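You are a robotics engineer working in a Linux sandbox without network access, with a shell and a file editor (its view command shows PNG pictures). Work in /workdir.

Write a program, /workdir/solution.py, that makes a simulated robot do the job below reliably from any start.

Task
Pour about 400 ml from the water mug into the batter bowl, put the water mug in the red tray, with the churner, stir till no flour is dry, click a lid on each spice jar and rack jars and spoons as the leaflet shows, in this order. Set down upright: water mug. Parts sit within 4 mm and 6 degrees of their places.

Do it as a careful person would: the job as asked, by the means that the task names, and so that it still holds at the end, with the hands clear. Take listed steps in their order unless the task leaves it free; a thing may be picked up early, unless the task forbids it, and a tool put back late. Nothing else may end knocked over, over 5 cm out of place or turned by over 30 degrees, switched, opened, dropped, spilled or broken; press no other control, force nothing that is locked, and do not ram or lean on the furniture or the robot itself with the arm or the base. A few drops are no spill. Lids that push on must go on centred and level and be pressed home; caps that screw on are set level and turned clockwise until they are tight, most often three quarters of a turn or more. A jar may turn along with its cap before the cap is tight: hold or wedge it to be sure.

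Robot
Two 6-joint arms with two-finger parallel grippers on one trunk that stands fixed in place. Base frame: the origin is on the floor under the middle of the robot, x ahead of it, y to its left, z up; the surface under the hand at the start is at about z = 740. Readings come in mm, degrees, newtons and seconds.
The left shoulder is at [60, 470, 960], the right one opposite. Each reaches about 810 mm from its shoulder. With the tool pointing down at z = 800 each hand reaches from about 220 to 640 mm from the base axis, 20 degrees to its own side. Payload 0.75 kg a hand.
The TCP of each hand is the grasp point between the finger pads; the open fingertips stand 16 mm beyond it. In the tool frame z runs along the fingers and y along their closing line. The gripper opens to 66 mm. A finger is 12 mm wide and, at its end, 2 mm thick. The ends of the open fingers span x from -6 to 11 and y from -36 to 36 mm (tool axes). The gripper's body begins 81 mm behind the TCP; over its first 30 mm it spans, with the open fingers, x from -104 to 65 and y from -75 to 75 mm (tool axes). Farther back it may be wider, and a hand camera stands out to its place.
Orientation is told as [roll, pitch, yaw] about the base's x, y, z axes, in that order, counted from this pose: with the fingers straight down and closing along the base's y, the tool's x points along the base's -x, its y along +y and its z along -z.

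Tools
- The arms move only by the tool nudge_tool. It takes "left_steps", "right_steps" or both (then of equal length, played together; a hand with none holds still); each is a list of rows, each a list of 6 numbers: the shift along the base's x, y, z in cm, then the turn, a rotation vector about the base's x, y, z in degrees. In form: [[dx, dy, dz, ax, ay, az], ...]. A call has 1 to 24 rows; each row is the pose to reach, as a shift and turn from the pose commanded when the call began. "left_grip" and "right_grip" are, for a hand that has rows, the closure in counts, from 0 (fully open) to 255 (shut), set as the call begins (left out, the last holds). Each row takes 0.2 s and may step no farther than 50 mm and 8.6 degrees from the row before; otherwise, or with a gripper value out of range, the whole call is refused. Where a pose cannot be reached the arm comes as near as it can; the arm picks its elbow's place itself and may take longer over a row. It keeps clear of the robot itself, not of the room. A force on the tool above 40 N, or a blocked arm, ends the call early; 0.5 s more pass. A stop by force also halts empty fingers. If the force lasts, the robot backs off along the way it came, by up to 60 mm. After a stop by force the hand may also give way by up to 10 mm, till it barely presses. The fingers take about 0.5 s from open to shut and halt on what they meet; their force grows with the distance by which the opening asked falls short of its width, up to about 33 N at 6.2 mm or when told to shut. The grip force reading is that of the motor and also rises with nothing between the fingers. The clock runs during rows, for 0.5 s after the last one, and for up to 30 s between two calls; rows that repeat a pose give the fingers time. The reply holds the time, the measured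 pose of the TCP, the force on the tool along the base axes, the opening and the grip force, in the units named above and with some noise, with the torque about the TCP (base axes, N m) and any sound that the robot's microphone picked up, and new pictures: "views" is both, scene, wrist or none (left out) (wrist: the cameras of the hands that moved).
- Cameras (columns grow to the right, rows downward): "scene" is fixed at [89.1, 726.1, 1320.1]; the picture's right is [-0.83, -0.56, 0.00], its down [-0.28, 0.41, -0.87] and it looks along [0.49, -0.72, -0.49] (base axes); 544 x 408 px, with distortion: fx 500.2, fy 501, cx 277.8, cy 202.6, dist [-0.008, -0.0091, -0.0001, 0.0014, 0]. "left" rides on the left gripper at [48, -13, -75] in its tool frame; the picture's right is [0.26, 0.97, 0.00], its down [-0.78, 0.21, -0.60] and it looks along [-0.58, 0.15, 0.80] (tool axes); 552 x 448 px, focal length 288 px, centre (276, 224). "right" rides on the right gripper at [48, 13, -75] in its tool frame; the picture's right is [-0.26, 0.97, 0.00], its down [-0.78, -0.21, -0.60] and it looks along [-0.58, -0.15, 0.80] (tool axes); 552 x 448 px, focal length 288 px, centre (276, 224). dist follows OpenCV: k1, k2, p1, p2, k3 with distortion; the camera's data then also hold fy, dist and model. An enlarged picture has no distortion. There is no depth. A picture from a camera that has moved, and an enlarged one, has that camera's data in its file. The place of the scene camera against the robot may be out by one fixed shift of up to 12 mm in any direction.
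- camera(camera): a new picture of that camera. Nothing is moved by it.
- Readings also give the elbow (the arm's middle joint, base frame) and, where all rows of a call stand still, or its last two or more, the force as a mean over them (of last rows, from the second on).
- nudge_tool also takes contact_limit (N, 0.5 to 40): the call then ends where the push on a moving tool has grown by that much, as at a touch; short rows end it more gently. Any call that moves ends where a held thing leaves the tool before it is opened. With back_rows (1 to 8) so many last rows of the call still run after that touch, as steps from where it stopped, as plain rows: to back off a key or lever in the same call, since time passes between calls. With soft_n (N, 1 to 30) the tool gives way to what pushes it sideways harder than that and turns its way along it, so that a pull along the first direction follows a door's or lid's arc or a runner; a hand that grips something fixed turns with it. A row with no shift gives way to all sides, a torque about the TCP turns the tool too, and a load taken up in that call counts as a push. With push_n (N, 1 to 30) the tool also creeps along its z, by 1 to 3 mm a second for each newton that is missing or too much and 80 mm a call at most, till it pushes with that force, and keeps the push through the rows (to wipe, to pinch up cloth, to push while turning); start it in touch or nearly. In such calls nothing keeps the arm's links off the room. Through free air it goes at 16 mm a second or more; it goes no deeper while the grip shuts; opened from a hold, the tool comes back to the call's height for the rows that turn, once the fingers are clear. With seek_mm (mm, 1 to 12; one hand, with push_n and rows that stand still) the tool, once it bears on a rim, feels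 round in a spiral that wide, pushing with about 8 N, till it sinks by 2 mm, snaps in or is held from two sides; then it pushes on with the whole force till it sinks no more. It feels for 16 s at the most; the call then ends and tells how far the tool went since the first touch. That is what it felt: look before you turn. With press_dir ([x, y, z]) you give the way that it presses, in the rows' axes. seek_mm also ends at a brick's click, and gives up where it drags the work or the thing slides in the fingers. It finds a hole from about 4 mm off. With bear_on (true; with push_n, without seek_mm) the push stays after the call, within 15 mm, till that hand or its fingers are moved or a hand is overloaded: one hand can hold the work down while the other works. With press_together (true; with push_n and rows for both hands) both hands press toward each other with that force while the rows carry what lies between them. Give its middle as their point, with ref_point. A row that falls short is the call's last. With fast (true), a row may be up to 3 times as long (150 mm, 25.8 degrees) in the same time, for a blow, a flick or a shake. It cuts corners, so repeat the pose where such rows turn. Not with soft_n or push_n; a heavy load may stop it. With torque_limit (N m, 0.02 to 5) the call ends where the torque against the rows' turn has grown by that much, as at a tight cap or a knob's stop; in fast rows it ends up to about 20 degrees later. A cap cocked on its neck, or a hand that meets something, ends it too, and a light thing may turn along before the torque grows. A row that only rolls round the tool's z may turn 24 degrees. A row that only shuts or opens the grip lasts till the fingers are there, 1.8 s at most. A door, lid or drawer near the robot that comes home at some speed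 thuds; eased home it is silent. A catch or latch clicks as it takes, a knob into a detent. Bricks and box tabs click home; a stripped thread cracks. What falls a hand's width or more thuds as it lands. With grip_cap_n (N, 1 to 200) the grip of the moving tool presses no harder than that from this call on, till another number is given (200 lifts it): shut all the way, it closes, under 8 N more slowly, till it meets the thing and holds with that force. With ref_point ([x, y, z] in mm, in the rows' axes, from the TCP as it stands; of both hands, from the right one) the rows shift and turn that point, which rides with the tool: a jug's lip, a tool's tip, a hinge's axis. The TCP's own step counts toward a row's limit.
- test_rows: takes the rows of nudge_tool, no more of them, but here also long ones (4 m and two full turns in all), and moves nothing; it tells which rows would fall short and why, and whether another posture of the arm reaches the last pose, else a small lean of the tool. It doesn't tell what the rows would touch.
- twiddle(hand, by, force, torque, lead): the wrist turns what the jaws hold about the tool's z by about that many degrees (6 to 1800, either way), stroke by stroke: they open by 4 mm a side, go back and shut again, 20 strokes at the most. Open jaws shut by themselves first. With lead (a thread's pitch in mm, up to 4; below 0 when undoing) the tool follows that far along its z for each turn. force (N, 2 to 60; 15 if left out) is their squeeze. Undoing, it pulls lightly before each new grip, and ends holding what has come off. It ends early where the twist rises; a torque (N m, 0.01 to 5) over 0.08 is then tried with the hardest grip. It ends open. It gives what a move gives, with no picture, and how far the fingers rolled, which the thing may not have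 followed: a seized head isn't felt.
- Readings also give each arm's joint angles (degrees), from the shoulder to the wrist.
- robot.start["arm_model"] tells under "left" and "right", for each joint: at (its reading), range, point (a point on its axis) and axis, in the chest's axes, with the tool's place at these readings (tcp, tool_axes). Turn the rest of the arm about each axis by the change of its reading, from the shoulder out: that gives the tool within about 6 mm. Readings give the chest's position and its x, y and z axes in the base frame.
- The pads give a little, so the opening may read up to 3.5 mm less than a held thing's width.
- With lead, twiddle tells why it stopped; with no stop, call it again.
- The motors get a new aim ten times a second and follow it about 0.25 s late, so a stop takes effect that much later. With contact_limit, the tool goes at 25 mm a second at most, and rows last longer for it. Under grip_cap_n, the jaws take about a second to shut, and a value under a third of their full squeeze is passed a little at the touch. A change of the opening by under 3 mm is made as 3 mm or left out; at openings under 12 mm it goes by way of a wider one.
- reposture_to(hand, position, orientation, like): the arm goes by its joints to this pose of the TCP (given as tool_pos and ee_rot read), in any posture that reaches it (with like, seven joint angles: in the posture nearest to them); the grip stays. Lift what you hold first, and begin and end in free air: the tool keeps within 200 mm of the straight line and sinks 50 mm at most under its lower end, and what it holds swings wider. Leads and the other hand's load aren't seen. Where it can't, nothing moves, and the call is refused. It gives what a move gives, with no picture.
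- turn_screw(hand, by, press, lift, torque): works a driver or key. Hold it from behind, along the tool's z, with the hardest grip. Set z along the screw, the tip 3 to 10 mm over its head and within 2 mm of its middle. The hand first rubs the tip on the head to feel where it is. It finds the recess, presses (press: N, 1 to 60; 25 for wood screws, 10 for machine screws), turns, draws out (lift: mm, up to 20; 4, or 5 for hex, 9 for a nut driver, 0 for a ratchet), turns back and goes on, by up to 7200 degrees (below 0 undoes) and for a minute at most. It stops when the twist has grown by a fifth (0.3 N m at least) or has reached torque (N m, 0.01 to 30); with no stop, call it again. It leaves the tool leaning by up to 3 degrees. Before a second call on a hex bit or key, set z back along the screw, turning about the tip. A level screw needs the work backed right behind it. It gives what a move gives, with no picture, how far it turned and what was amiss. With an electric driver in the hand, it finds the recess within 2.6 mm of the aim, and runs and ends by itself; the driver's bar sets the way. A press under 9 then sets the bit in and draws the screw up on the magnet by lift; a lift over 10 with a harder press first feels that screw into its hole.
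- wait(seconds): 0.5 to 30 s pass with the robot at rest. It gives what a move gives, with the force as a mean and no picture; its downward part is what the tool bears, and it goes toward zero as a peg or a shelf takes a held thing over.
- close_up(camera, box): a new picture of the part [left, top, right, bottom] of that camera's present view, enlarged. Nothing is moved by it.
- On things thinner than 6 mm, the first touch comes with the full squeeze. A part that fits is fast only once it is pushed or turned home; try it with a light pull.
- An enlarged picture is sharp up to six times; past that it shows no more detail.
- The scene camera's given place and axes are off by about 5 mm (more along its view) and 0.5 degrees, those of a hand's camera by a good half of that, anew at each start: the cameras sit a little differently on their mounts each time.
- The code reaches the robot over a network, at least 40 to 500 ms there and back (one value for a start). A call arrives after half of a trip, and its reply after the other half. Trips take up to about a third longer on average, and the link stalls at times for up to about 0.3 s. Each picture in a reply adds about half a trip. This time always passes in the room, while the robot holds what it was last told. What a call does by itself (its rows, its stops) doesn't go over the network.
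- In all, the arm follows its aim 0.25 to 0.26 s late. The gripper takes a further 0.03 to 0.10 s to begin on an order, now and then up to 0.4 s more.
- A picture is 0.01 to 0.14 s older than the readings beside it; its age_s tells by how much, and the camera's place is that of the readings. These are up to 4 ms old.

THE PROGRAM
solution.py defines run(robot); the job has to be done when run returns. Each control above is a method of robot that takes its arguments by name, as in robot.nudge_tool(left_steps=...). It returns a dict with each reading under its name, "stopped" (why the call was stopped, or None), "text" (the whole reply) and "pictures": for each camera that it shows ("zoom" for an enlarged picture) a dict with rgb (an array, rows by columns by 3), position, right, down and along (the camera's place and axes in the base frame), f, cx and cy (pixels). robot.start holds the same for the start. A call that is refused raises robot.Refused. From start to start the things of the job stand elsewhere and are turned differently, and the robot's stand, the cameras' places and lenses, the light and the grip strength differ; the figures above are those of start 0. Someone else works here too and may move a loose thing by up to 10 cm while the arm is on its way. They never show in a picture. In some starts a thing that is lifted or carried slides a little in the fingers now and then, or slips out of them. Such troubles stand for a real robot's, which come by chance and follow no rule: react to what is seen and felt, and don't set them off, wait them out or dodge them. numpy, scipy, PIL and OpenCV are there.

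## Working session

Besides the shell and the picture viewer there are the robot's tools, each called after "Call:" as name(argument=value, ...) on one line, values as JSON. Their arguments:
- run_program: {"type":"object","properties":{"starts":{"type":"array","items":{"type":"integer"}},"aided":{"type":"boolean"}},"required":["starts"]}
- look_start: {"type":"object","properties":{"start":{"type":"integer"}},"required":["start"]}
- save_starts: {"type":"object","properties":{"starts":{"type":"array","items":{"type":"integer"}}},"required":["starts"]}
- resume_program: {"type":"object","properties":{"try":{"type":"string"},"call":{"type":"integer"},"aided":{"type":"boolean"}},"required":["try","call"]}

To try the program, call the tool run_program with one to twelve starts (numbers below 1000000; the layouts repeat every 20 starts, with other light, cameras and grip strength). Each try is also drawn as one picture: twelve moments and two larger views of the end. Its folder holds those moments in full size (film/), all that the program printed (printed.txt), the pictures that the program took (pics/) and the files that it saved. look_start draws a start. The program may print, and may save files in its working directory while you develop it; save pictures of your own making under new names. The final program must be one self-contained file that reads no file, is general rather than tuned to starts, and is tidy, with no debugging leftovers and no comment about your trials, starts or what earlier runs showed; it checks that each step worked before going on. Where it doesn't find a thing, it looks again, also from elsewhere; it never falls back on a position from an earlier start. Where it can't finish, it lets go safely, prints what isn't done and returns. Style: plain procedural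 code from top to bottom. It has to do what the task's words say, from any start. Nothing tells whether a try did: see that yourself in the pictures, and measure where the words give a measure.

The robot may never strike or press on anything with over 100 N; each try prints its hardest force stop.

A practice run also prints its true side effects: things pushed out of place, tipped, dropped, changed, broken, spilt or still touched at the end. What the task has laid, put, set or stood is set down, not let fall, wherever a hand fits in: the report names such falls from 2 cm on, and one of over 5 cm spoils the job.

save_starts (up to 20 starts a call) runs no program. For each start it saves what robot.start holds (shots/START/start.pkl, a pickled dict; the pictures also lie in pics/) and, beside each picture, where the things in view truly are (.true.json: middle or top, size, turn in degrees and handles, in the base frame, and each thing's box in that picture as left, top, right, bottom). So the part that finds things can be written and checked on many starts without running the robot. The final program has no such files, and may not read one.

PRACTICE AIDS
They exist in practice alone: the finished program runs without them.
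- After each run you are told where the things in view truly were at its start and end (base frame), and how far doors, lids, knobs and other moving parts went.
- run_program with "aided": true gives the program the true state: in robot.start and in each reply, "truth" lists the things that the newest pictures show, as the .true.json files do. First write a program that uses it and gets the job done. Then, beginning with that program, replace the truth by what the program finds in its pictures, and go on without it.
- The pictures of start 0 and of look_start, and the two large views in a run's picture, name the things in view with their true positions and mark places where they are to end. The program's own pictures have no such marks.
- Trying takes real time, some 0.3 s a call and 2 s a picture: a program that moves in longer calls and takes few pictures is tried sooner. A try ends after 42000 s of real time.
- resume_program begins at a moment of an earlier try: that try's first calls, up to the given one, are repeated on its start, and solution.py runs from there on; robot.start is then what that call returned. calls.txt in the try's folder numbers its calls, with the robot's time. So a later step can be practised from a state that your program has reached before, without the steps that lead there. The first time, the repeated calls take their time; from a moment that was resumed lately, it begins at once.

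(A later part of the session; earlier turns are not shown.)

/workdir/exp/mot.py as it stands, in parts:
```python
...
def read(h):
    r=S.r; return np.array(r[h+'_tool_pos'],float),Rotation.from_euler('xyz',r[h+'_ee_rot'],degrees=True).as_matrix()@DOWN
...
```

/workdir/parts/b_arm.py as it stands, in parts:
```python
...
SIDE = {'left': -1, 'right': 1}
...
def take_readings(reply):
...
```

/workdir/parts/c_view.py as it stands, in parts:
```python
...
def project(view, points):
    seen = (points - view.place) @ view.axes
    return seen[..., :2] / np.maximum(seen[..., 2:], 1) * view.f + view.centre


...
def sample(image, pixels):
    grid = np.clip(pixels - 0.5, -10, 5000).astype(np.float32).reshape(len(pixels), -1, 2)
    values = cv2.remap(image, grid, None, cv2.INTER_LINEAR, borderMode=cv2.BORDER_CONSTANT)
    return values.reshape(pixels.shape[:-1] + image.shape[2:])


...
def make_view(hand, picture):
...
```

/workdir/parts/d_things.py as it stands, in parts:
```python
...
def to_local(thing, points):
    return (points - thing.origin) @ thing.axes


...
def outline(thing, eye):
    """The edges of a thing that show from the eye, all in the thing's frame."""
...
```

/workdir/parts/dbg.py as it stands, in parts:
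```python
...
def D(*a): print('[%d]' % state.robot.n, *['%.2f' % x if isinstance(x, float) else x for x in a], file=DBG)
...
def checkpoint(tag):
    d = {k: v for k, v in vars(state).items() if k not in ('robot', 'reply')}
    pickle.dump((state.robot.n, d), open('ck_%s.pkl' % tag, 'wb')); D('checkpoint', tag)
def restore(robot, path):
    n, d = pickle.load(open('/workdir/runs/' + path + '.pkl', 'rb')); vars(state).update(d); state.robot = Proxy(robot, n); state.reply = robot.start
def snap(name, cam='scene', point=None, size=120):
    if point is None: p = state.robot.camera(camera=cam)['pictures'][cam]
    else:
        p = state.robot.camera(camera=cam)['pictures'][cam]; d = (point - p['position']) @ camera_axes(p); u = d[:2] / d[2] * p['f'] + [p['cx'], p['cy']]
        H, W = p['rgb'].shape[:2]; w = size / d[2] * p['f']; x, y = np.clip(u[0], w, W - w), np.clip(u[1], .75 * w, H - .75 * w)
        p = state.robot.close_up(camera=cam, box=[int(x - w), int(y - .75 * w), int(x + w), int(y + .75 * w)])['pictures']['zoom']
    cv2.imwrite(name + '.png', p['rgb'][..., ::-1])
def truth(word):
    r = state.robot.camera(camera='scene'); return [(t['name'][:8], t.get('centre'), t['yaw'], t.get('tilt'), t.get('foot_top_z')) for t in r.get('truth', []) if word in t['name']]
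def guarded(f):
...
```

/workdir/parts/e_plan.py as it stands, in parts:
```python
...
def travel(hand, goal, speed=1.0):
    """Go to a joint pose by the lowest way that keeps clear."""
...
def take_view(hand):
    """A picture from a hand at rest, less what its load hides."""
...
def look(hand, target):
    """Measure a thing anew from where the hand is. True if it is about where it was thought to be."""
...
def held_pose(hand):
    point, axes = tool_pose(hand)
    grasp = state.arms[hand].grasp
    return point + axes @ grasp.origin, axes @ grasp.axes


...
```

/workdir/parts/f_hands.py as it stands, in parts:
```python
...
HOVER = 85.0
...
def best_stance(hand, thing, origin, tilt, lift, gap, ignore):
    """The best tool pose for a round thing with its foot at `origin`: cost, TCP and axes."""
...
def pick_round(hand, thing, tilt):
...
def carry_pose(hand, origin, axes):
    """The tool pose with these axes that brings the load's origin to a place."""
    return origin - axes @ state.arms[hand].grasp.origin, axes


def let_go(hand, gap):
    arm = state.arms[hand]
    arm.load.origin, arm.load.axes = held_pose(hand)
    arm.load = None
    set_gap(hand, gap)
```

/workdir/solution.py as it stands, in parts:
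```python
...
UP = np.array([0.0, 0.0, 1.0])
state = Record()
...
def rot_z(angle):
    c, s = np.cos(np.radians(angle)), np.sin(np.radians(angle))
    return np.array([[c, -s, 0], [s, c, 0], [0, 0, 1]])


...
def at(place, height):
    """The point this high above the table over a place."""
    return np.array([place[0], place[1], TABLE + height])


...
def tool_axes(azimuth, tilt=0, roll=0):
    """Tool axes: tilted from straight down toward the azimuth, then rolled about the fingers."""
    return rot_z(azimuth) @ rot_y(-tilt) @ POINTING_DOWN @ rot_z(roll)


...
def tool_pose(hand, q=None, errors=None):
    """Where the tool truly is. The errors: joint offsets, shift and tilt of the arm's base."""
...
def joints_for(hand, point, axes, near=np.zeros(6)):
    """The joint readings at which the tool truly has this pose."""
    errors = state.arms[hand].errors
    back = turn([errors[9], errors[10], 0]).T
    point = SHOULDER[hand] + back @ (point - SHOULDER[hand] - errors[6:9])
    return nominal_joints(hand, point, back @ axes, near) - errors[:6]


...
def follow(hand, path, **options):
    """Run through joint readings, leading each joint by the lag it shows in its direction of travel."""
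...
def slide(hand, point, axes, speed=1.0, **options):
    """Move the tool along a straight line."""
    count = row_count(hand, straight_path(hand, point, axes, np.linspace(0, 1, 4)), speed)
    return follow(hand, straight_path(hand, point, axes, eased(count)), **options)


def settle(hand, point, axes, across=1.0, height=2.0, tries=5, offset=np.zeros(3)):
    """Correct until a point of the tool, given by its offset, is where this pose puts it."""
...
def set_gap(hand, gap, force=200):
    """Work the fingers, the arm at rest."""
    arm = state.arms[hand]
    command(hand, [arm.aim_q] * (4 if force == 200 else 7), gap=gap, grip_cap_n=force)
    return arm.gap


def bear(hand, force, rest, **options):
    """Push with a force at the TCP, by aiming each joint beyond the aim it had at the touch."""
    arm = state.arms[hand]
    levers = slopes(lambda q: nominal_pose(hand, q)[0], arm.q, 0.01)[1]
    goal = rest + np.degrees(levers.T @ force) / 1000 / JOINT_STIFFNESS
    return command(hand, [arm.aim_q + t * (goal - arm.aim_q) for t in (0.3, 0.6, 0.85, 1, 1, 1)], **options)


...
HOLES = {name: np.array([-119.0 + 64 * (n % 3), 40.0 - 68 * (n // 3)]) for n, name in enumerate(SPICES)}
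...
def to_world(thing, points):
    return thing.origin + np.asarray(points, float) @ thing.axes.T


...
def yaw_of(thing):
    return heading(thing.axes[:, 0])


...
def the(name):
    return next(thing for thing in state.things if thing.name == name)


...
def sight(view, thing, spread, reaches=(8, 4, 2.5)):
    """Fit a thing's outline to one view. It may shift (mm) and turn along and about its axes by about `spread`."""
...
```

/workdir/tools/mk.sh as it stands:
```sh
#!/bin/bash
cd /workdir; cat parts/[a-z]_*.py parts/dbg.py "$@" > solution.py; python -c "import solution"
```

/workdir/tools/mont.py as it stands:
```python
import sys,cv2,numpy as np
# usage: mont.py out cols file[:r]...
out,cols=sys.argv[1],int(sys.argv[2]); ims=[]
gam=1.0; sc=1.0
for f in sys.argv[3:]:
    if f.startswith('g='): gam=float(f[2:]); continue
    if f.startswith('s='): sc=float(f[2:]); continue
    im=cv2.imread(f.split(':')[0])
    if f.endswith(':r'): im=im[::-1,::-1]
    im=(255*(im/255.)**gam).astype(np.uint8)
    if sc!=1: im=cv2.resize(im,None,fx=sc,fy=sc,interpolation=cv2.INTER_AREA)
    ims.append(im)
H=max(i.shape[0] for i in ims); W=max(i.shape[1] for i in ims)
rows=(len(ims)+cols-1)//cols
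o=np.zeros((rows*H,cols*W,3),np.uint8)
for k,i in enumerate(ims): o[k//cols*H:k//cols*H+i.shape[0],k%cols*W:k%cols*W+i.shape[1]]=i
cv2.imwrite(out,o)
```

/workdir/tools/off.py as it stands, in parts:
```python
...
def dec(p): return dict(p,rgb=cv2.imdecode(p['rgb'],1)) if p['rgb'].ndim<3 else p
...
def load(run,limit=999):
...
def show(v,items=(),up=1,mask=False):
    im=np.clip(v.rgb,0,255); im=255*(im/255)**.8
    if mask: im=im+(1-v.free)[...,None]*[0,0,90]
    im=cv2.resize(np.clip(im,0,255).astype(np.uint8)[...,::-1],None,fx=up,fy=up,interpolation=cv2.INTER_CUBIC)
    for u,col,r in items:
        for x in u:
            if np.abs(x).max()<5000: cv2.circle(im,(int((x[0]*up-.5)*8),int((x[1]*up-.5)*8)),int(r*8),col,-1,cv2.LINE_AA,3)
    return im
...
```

View /workdir/view/a.png

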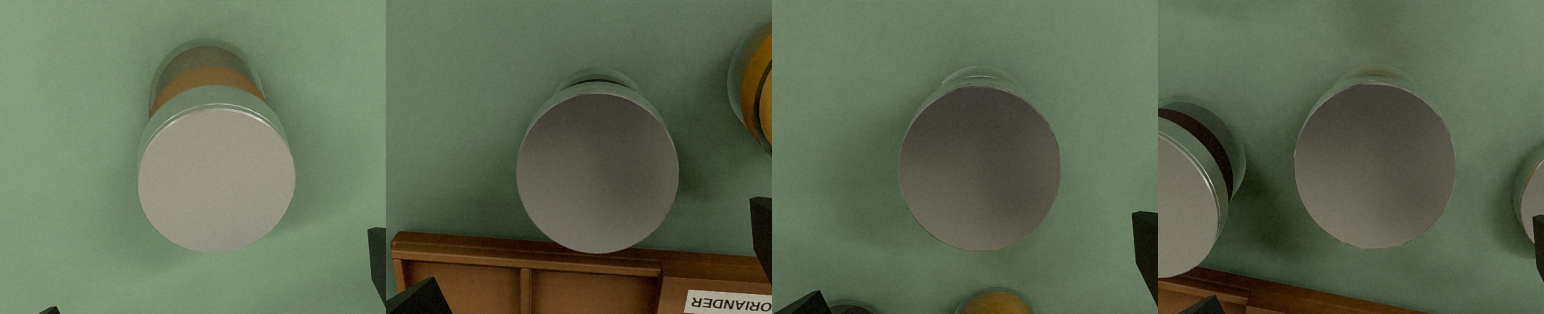

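```bash
cd /workdir
python - <<'EOF'
s=open('parts/dbg.py').read()
s=s.replace("def truth(word):","def truth(word, cam='scene'):").replace("r = state.robot.camera(camera='scene'); return [(t['name'][:8], t.get('centre'), t['yaw'], t.get('tilt'), t.get('foot_top_z'))","r = state.robot.camera(camera=cam); return ['%s %s y%s t%s z%s' % (t['name'][:8], [int(x) for x in t.get('centre', [])], t['yaw'], t.get('tilt'), t.get('foot_top_z'))")
open('parts/dbg.py','w').write(s)
EOF
cat > exp/e9.py <<'EOF'
def rack_test(h, jar, tilt, off):
    arm = state.arms[h]; rack = the('rack'); jar.origin = at(jar.origin, 0)
    pick_round(h, jar, tilt)
    def hole(z): return to_world(rack, np.r_[HOLES[jar.name], z]) + off
    cost, point, axes = best_stance(h, jar, hole(10), tilt, 30, 56, []); D('stance', cost)
    p, _ = carry_pose(h, hole(50), axes)
    travel(h, joints_for(h, p - 50 * axes[:, 2], axes))
    was = rack.origin; D('rack look', look(h, rack), rack.origin - was)
    def rel(): o, a = held_pose(h); return np.r_[(o - hole(0) + off), np.degrees(a[:2, 2])]
    for z in (45, 33):
        slide(h, *carry_pose(h, hole(z), axes))
    settle(h, *carry_pose(h, hole(33), axes), .7, 2, offset=arm.grasp.origin)
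    D('hover', rel(), arm.force)
    for z in (28, 24, 20, 16, 12, 9, 6, 3, 0):
        follow(h, [joints_for(h, *carry_pose(h, hole(z), axes))]); D(z, rel(), arm.force)
        if rel()[2] > z + 3.5: break
    let_go(h, 56); jar.known = True
    slide(h, tool_pose(h)[0] - HOVER * axes[:, 2], axes)
    v = take_view(h); f = sight(v, jar, (5, 5, 5, 0, 0, 0), (20, 10, 5, 3)); D('after', f.match, f.origin - hole(0) + off)
    snap('rack_' + jar.name, h, jar.origin + 50 * UP, 80); D(truth(jar.name, h), hole(0) - off)
@guarded
def run(robot):
    restore(robot, '011_start1/ck_capped'); h = 'right'; rack = the('rack'); arm = state.arms[h]
    rack_test(h, the('turmeric'), 48, np.zeros(3))
    rack_test(h, the('mustard'), 18, np.array([0, 2., 0]))
    axes = tool_axes(yaw_of(rack) + 90, 25); p = to_world(rack, (-23, -28, 21)) - 9 * axes[:, 2]
    set_gap(h, 36); travel(h, joints_for(h, p - 70 * axes[:, 2], axes)); slide(h, p - 25 * axes[:, 2], axes); slide(h, p, axes); settle(h, p, axes)
    D('gap', set_gap(h, 0), arm.force, truth('rack'))
    spin = rot_z(5); mid = to_world(rack, (159, 72, 0))
    slide(h, mid + spin @ (p - mid), spin @ axes, .3); D(tool_pose(h)[0] - (mid + spin @ (p - mid)), arm.force, truth('rack'), mid + spin @ (rack.origin - mid))
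    set_gap(h, 36); slide(h, tool_pose(h)[0] - 80 * axes[:, 2], spin @ axes); D(truth('rack'))
    checkpoint('racked')
EOF
tools/mk.sh exp/e9.py
```

```text
(no output)
```

Call:
resume_program(try="011_start1", call=182, aided=true)

```text
start 1: the program ran to its end; ended at 301 s after 11 calls; force stops 0; side effects: turmeric jar is still touched; cumin jar lid is still touched; picture: runs/012_start1/film.png
truly, at the start (base frame, mm): water mug middle [451.0, 331.0, 805.0], turned -158.0 degrees; batter bowl middle [584.0, 63.0, 780.0], turned -92.0 degrees; mug tray top [622.0, 251.0, 745.0], turned -107.0 degrees; churner middle [450.0, 113.0, 756.0], turned 2.0 degrees; teak spice rack middle [629.0, -243.0, 754.0], turned -91.0 degrees; turmeric jar middle [485.0, -251.0, 769.0], turned 86.0 degrees; chilli jar middle [295.0, 39.0, 769.0], turned 12.0 degrees; mustard jar middle [509.0, -318.0, 769.0], turned 88.0 degrees; salt jar middle [402.0, -280.0, 769.0], turned 46.0 degrees; cumin jar middle [661.0, -519.0, 769.0], turned 92.0 degrees; coriander jar middle [280.0, -264.0, 769.0], turned -162.0 degrees; tasting spoon middle [423.0, -582.0, 758.0], turned 151.0 degrees; tasting spoon middle [570.0, -505.0, 758.0], turned -96.0 degrees; steel jar lid middle [317.0, -43.0, 747.0], turned 149.0 degrees; steel jar lid middle [463.0, -86.0, 747.0], turned 103.0 degrees; steel jar lid middle [490.0, -165.0, 747.0], turned 172.0 degrees
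truly, at the end (base frame, mm): water mug middle [451.0, 331.0, 805.0], turned -158.0 degrees; batter bowl middle [584.0, 63.0, 780.0], turned -92.0 degrees; mug tray top [622.0, 251.0, 745.0], turned -107.0 degrees; churner middle [450.0, 113.0, 756.0], turned 2.0 degrees; teak spice rack middle [629.0, -243.0, 754.0], turned -91.0 degrees; turmeric jar middle [482.0, -251.0, 800.0], turned 84.0 degrees; chilli jar middle [295.0, 39.0, 769.0], turned 12.0 degrees; mustard jar middle [508.0, -318.0, 769.0], turned 87.0 degrees; salt jar middle [400.0, -281.0, 769.0], turned 47.0 degrees; cumin jar middle [662.0, -519.0, 769.0], turned 92.0 degrees; coriander jar middle [280.0, -264.0, 769.0], turned -162.0 degrees; tasting spoon middle [423.0, -582.0, 758.0], turned 151.0 degrees; tasting spoon middle [570.0, -505.0, 758.0], turned -96.0 degrees; steel jar lid middle [662.0, -519.0, 794.0], turned 79.0 degrees; steel jar lid middle [463.0, -86.0, 747.0], turned 103.0 degrees; steel jar lid middle [490.0, -165.0, 747.0], turned 172.0 degrees
```

```bash
cd /workdir; R=$(ls -d runs/*/ | tail -1); cut -c1-220 $R/dbg.txt; python tools/mont.py view/a.png 3 s=.7 g=.8 $R/rack_*.png
```

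```text
[186] look turmeric False [0. 0. 0.]
[188] look turmeric False [0. 0. 0.]
[190] at [ 0.36 -0.06 -0.04] F [-0.6  0.  -4.2]
[191] gap 46.20 33.00 [0.86 0.57 0.95]
[193] in hand 0.20 0.67 [-6.1   9.97  5.73] 46.20
[193] stance inf
[193] Traceback (most recent call last):
  File "solution.py", line 1094, in run
    try: f(robot)
         ~^^^^^^^
  File "solution.py", line 1121, in run
    rack_test(h, the('turmeric'), 48, np.zeros(3))
    ~~~~~~~~~^^^^^^^^^^^^^^^^^^^^^^^^^^^^^^^^^^^^^
  File "solution.py", line 1103, in rack_test
    p, _ = carry_pose(h, hole(50), axes)
           ~~~~~~~~~~^^^^^^^^^^^^^^^^^^^
  File "solution.py", line 1048, in carry_pose
    return origin - axes @ state.arms[hand].grasp.origin, axes
                    ~~~~~^~~~~~~~~~~~~~~~~~~~~~~~~~~~~~~
ValueError: matmul: Input operand 0 does not have enough dimensions (has 0, gufunc core with signature (n?,k),(k,m?)->(n?,m?) requires 1)
[ WARN:0@0.007] global loadsave.cpp:275 findDecoder imread_('runs/012_start1//rack_*.png'): can't open/read file: check file path/integrity
Traceback (most recent call last):
  File "/workdir/tools/mont.py", line 10, in <module>
    im=(255*(im/255.)**gam).astype(np.uint8)
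             ~~^~~~~
TypeError: unsupported operand type(s) for /: 'NoneType' and 'float'
```

```bash
cd /workdir; python tools/mont.py view/a.png 3 s=.8 g=.8 $(ls runs/012_start1/pics/*right.png | tail -3)
```

```text
(no output)
```

View /workdir/view/a.png

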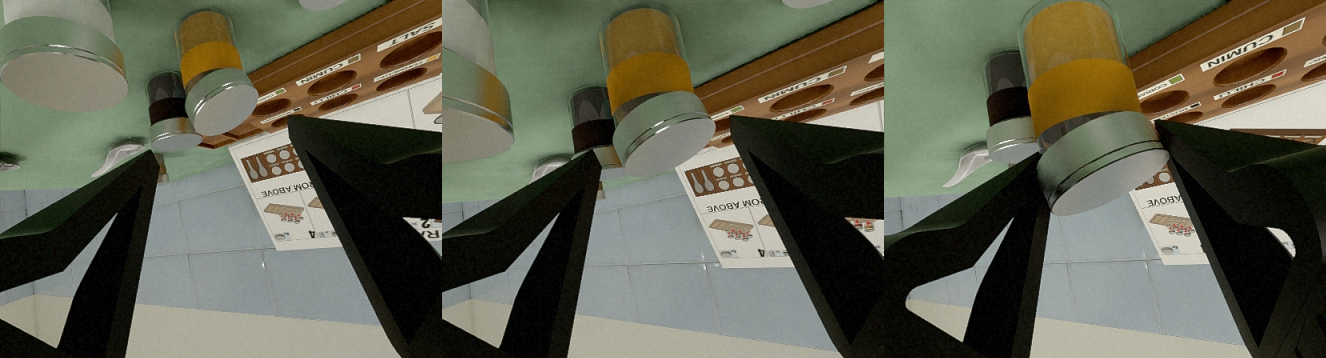

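```bash
cd /workdir; cat >> tools/off.py <<'EOF'
def ck(path):
    n,d=pickle.load(open('/workdir/runs/'+path+'.pkl','rb')); vars(state).update(d); return n
def logviews(run,calls=None,first=0):
    st,log=pickle.load(open(f'/workdir/runs/{run}/log.pkl','rb')); V={}
    for i,(n,k,r) in enumerate(log):
        if 'left_tool_pos' in r: take_readings(r)
        if calls is None or first+i+1 in calls:
            for h,p in (r.get('pictures') or {}).items():
                if h in SIDE: V[first+i+1]=make_view(h,dec(p))
    return V
def over(v,t,f=None,**k):
    it=[(project(v,to_world(t,np.concatenate([p[1] for p in outline(t,to_local(t,v.place))]))),(255,0,0),1)]
    return show(v,it+([(f.edges,(0,0,255),1)] if f else []),**k)
EOF
cat > /tmp/t8.py <<'EOF'
exec(open('tools/off.py').read())
n=ck('011_start1/ck_capped'); V=logviews('012_start1',first=n)
for k,v in V.items():
    for nm in ('turmeric','salt','mustard'):
        t=the(nm); u=project(v,to_world(t,[(x,y,61) for x in(-10,0,10) for y in (-10,0,10)])); print(k,nm,np.median(sample(v.colour,u),0), state.table_colour['right'])
    print('wall',v.colour[330,270])
EOF
python /tmp/t8.py
```

```text
186 turmeric [ 0.19  0.13 -0.06] [-0.17 -0.25  4.81]
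186 salt [ 0.21  0.08 -0.09] [-0.17 -0.25  4.81]
186 mustard [ 0.14  0.21 -0.14] [-0.17 -0.25  4.81]
wall [0.13 0.25 0.04]
188 turmeric [ 0.16  0.17 -0.07] [-0.17 -0.25  4.81]
188 salt [0. 0. 0.] [-0.17 -0.25  4.81]
188 mustard [ 0.12  0.2  -0.08] [-0.17 -0.25  4.81]
wall [ 0.12  0.2  -0.11]
193 turmeric [ 0.59 -2.08 -0.58] [-0.17 -0.25  4.81]
193 salt [0. 0. 0.] [-0.17 -0.25  4.81]
193 mustard [ 0.12  0.19 -0.01] [-0.17 -0.25  4.81]
wall [0.09 0.24 0.17]
```

```bash
cd /workdir && ls && wc -l parts/*.py exp/*.py tools/*
```

```text
exp
parts
pics
runs
shots
solution.py
start0
tools
view
   74 parts/a_head.py
  217 parts/b_arm.py
  166 parts/c_view.py
  346 parts/d_things.py
   41 parts/dbg.py
  191 parts/e_plan.py
   62 parts/f_hands.py
   28 exp/e1.py
   29 exp/e2.py
   31 exp/e3.py
   24 exp/e4.py
   18 exp/e5.py
   13 exp/e6.py
    5 exp/e7.py
   31 exp/e8.py
   32 exp/e9.py
   26 exp/kin.py
   47 exp/lib0.py
   55 exp/mot.py
   83 tools/calib.py
   47 tools/edge.py
    2 tools/mk.sh
   17 tools/mont.py
   43 tools/off.py
   76 tools/pnp.py
   11 tools/sheet.py
   27 tools/t2.py
 1742 total
```

```bash
cd /workdir && cat parts/a_head.py parts/b_arm.py
```

```text
"""Pour, stir, close the spice jars and fill the rack.

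Lengths are in mm and angles in degrees, in the robot's base frame.
"""
from types import SimpleNamespace as Record

import cv2
import numpy as np
from scipy.spatial.transform import Rotation

TABLE = 740.0
UP = np.array([0.0, 0.0, 1.0])

state = Record()


class Trouble(Exception):
    """A step did not work out."""


# ---------------------------------------------------------------- geometry

def rot_z(angle):
    c, s = np.cos(np.radians(angle)), np.sin(np.radians(angle))
    return np.array([[c, -s, 0], [s, c, 0], [0, 0, 1]])


def rot_y(angle):
    c, s = np.cos(np.radians(angle)), np.sin(np.radians(angle))
    return np.array([[c, 0, s], [0, 1, 0], [-s, 0, c]])


def turn(vector):
    return Rotation.from_rotvec(vector, degrees=True).as_matrix()


def turn_vector(matrix):
    return Rotation.from_matrix(matrix).as_rotvec(degrees=True)


def heading(vector):
    return np.degrees(np.arctan2(vector[1], vector[0]))


def direction(angle):
    return rot_z(angle)[:, 0]


def wrap(angle, period=360):
    return (angle + period / 2) % period - period / 2


def length(vector):
    return np.linalg.norm(vector, axis=-1)


def unit(vector):
    return vector / np.maximum(length(vector), 1e-9)[..., None]


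def at(place, height):
    """The point this high above the table over a place."""
    return np.array([place[0], place[1], TABLE + height])


def apart(a, b):
    return float(np.hypot(a[0] - b[0], a[1] - b[1]))


def slopes(function, x, step):
    """A function's value and its Jacobian by finite differences."""
    value = function(x)
    return value, np.array([(function(x + d) - value) / step for d in np.eye(len(x)) * step]).T


# -------------------------------------------------------------- kinematics

SHOULDER = {'left': np.array([60.0, 470, 960]), 'right': np.array([60.0, -470, 960])}
SIDE = {'left': -1, 'right': 1}
UPPER_ARM, ELBOW_BEND, FOREARM, HAND = 305.85, 11.227, 300.0, 199.8
JOINT_MIN = np.array([-170, -100, 19, -170, -100, -170])
JOINT_MAX = np.array([170, 67, 172, 170, 122, 170])
POINTING_DOWN = np.diag([-1.0, 1, -1])
FULL_GAP = 66.0


def tool_axes(azimuth, tilt=0, roll=0):
    """Tool axes: tilted from straight down toward the azimuth, then rolled about the fingers."""
    return rot_z(azimuth) @ rot_y(-tilt) @ POINTING_DOWN @ rot_z(roll)


def links(hand, q):
    """Elbow, wrist and tool axes of the nominal arm."""
    waist = rot_z(SIDE[hand] * q[0])
    elbow = SHOULDER[hand] + waist @ rot_y(q[1] + ELBOW_BEND)[:, 2] * UPPER_ARM
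    forearm = waist @ rot_y(q[1] + q[2])
    axes = forearm @ rot_z(SIDE[hand] * q[3]) @ rot_y(q[4]) @ rot_z(SIDE[hand] * q[5])
    return elbow, elbow + forearm[:, 2] * FOREARM, axes


def nominal_pose(hand, q):
    _, wrist, axes = links(hand, q)
    return wrist + axes[:, 2] * HAND, axes


def nominal_joints(hand, point, axes, near):
    """Elbow-up joint angles for a pose, with the wrist nearest to `near`."""
    side = SIDE[hand]
    wrist = point - axes[:, 2] * HAND - SHOULDER[hand]
    bend = np.arccos(np.clip((wrist @ wrist - UPPER_ARM ** 2 - FOREARM ** 2) / (2 * UPPER_ARM * FOREARM), -1, 1))
    lift = np.degrees(np.arctan2(np.hypot(wrist[0], wrist[1]), wrist[2])
                      - np.arctan2(FOREARM * np.sin(bend), UPPER_ARM + FOREARM * np.cos(bend)))
    bend = np.degrees(bend)
    m = (rot_z(heading(wrist)) @ rot_y(lift + bend)).T @ axes
    choices = [np.array([side * heading(wrist), lift - ELBOW_BEND, bend + ELBOW_BEND,
                         side * heading(s * m[:, 2]), s * np.degrees(np.arccos(np.clip(m[2, 2], -1, 1))),
                         side * heading([-s * m[2, 0], s * m[2, 1]])]) for s in (1, -1)]
    return min(choices, key=lambda q: abs(q[3] - near[3]))


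def tool_pose(hand, q=None, errors=None):
    """Where the tool truly is. The errors: joint offsets, shift and tilt of the arm's base."""
    arm = state.arms[hand]
    errors = arm.errors if errors is None else errors
    point, axes = nominal_pose(hand, (arm.q if q is None else q) + errors[:6])
    tilt = turn([errors[9], errors[10], 0])
    return SHOULDER[hand] + errors[6:9] + tilt @ (point - SHOULDER[hand]), tilt @ axes


def joints_for(hand, point, axes, near=np.zeros(6)):
    """The joint readings at which the tool truly has this pose."""
    errors = state.arms[hand].errors
    back = turn([errors[9], errors[10], 0]).T
    point = SHOULDER[hand] + back @ (point - SHOULDER[hand] - errors[6:9])
    return nominal_joints(hand, point, back @ axes, near) - errors[:6]


def within_limits(q):
    return bool(np.all(q > JOINT_MIN) and np.all(q < JOINT_MAX))


def azimuth_to(hand, place):
    return heading(np.asarray(place)[:2] - SHOULDER[hand][:2])


# ------------------------------------------------------------------ motion

JOINT_PLAY = np.array([0.15, 0.8, 0.35, 0.17, 0.3, 0.17])
JOINT_STIFFNESS = np.array([2.0, 5.5, 5.5, 1.5, 1.9, 1.0])  # N m per degree
JOINT_STILL = np.array([0.03, 0.08, 0.05, 0.07, 0.07, 0.2])


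def sag(hand, q):
    """How far the shoulder and elbow give under the arm's own weight."""
    elbow, wrist, axes = links(hand, q)
    e, w, t = [(p - SHOULDER[hand]) @ direction(SIDE[hand] * q[0]) / 1000
               for p in (elbow, wrist, wrist + 90 * axes[:, 2])]
    beyond_elbow = 7.8 * 0.55 * (w - e) + 7.4 * (t - e)
    return np.array([0, 0.15 * (beyond_elbow + (7.8 * 1.7 + 7.4) * e), 0.06 * beyond_elbow, 0, 0, 0])


def read_pose(reply, hand):
    axes = Rotation.from_euler('xyz', reply[hand + '_ee_rot'], degrees=True).as_matrix() @ POINTING_DOWN
    return np.array(reply[hand + '_tool_pos'], float), axes


def take_readings(reply):
    state.reply = reply
    for hand, arm in state.arms.items():
        arm.q = np.array(reply[hand + '_joint angles'], float)[[0, 1, 3, 4, 5, 6]]
        finer = nominal_joints(hand, *read_pose(reply, hand), arm.q)
        arm.q = np.where(abs(finer - arm.q) < 0.12, (finer + arm.q) / 2, arm.q)
        arm.gap = float(reply[hand + '_finger_gap'])
        arm.force = np.array(reply.get(hand + '_mean force') or reply[hand + '_wrist_force'], float)
    return reply


def command(hand, aims, gap=None, **options):
    """Send joint aims as rows of one call."""
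    arm = state.arms[hand]
    point, axes = arm.aim
    poses = [nominal_pose(hand, q) for q in aims]
    options[hand + '_steps'] = [np.r_[(p - point) / 10, turn_vector(r @ axes.T)].tolist() for p, r in poses]
    if gap is not None:
        options[hand + '_grip'] = int(round(255 * (1 - np.clip(gap / FULL_GAP, 0, 1))))
    reply = take_readings(state.robot.nudge_tool(**options))
    arm.aim = read_pose(reply, hand) if reply['stopped'] else poses[-1]
    arm.aim_q = arm.q if reply['stopped'] else aims[-1]
    return reply


def follow(hand, path, **options):
    """Run through joint readings, leading each joint by the lag it shows in its direction of travel."""
    arm = state.arms[hand]
    for first in range(0, len(path), 23):
        start = anchor = arm.q
        aim, sense, aims = arm.aim_q, np.zeros(6), []
        for q in path[first:first + 23]:
            moves = abs(q - anchor) > JOINT_STILL
            sense = np.where(moves, np.sign(q - anchor), sense)
            anchor = np.where(moves, q, anchor)
            lead = np.where(sense > 0, arm.lag[1], arm.lag[0]) - sag(hand, q)
            aim = np.where(sense != 0, q + lead, aim)
            aims.append(aim)
        reply = command(hand, aims + [aim], **options)
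        if reply['stopped']:
            raise Trouble('the %s arm was stopped: %s' % (hand, reply['stopped']))
        miss = np.clip(q - arm.q, -0.8, 0.8) * (sense != 0)
        weight = np.where(abs(q - start) > 1, 0.5, 0.7)
        arm.lag += weight * miss * np.array([np.where(sense < 0, 1, 0.4), np.where(sense > 0, 1, 0.4)])
        arm.lag[1] = np.maximum(arm.lag[1], arm.lag[0] + JOINT_PLAY * 0.6)
    return reply


def eased(count):
    t = np.arange(1, count + 1) / count
    return t * t * (3 - 2 * t)


def row_count(hand, path, speed):
    poses = [nominal_pose(hand, q) for q in path]
    way = sum(max(length(b[0] - a[0]) / 24, length(turn_vector(b[1] @ a[1].T)) / 4.2)
              for a, b in zip(poses, poses[1:]))
    return int(np.ceil(way / speed)) + 1


def swing(hand, goal, speed=1.0, **options):
    """Move evenly in joint space."""
    start = state.arms[hand].q
    count = row_count(hand, np.linspace(start, goal, 7), speed)
    return follow(hand, [start + t * (goal - start) for t in eased(count)], **options)


def straight_path(hand, point, axes, shares):
    start, start_axes = tool_pose(hand)
    spin = turn_vector(axes @ start_axes.T)
    path = [state.arms[hand].q]
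    for t in shares:
        path.append(joints_for(hand, start + t * (point - start), turn(t * spin) @ start_axes, path[-1]))
    return path[1:]


def slide(hand, point, axes, speed=1.0, **options):
    """Move the tool along a straight line."""
    count = row_count(hand, straight_path(hand, point, axes, np.linspace(0, 1, 4)), speed)
    return follow(hand, straight_path(hand, point, axes, eased(count)), **options)


def settle(hand, point, axes, across=1.0, height=2.0, tries=5, offset=np.zeros(3)):
    """Correct until a point of the tool, given by its offset, is where this pose puts it."""
    for _ in range(tries):
        now, now_axes = tool_pose(hand)
        miss = now + now_axes @ offset - point - axes @ offset
        if length(miss[:2]) < across and abs(miss[2]) < height:
            return
        follow(hand, [joints_for(hand, point, axes, state.arms[hand].q)])


def set_gap(hand, gap, force=200):
    """Work the fingers, the arm at rest."""
    arm = state.arms[hand]
    command(hand, [arm.aim_q] * (4 if force == 200 else 7), gap=gap, grip_cap_n=force)
    return arm.gap


def bear(hand, force, rest, **options):
    """Push with a force at the TCP, by aiming each joint beyond the aim it had at the touch."""
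    arm = state.arms[hand]
    levers = slopes(lambda q: nominal_pose(hand, q)[0], arm.q, 0.01)[1]
    goal = rest + np.degrees(levers.T @ force) / 1000 / JOINT_STIFFNESS
    return command(hand, [arm.aim_q + t * (goal - arm.aim_q) for t in (0.3, 0.6, 0.85, 1, 1, 1)], **options)


def start_arms(robot):
    state.robot = robot
    state.arms = {hand: Record(errors=np.zeros(17), lag=np.array([-JOINT_PLAY, JOINT_PLAY]), load=None)
                  for hand in SIDE}
    take_readings(robot.start)
    for hand, arm in state.arms.items():
        point, axes = read_pose(robot.start, hand)
        picture = robot.start['pictures'][hand]
        arm.mount = (axes.T @ (picture['position'] - point), axes.T @ camera_axes(picture))
        arm.aim = (point + 10 * UP, POINTING_DOWN)
        arm.aim_q = nominal_joints(hand, *arm.aim, arm.q)
        take_readings(robot.reposture_to(hand=hand, position=arm.aim[0].tolist(), orientation=[0, 0, 0]))


def camera_axes(picture):
    u, _, v = np.linalg.svd(np.c_[picture['right'], picture['down'], picture['along']])
    return u @ v
```

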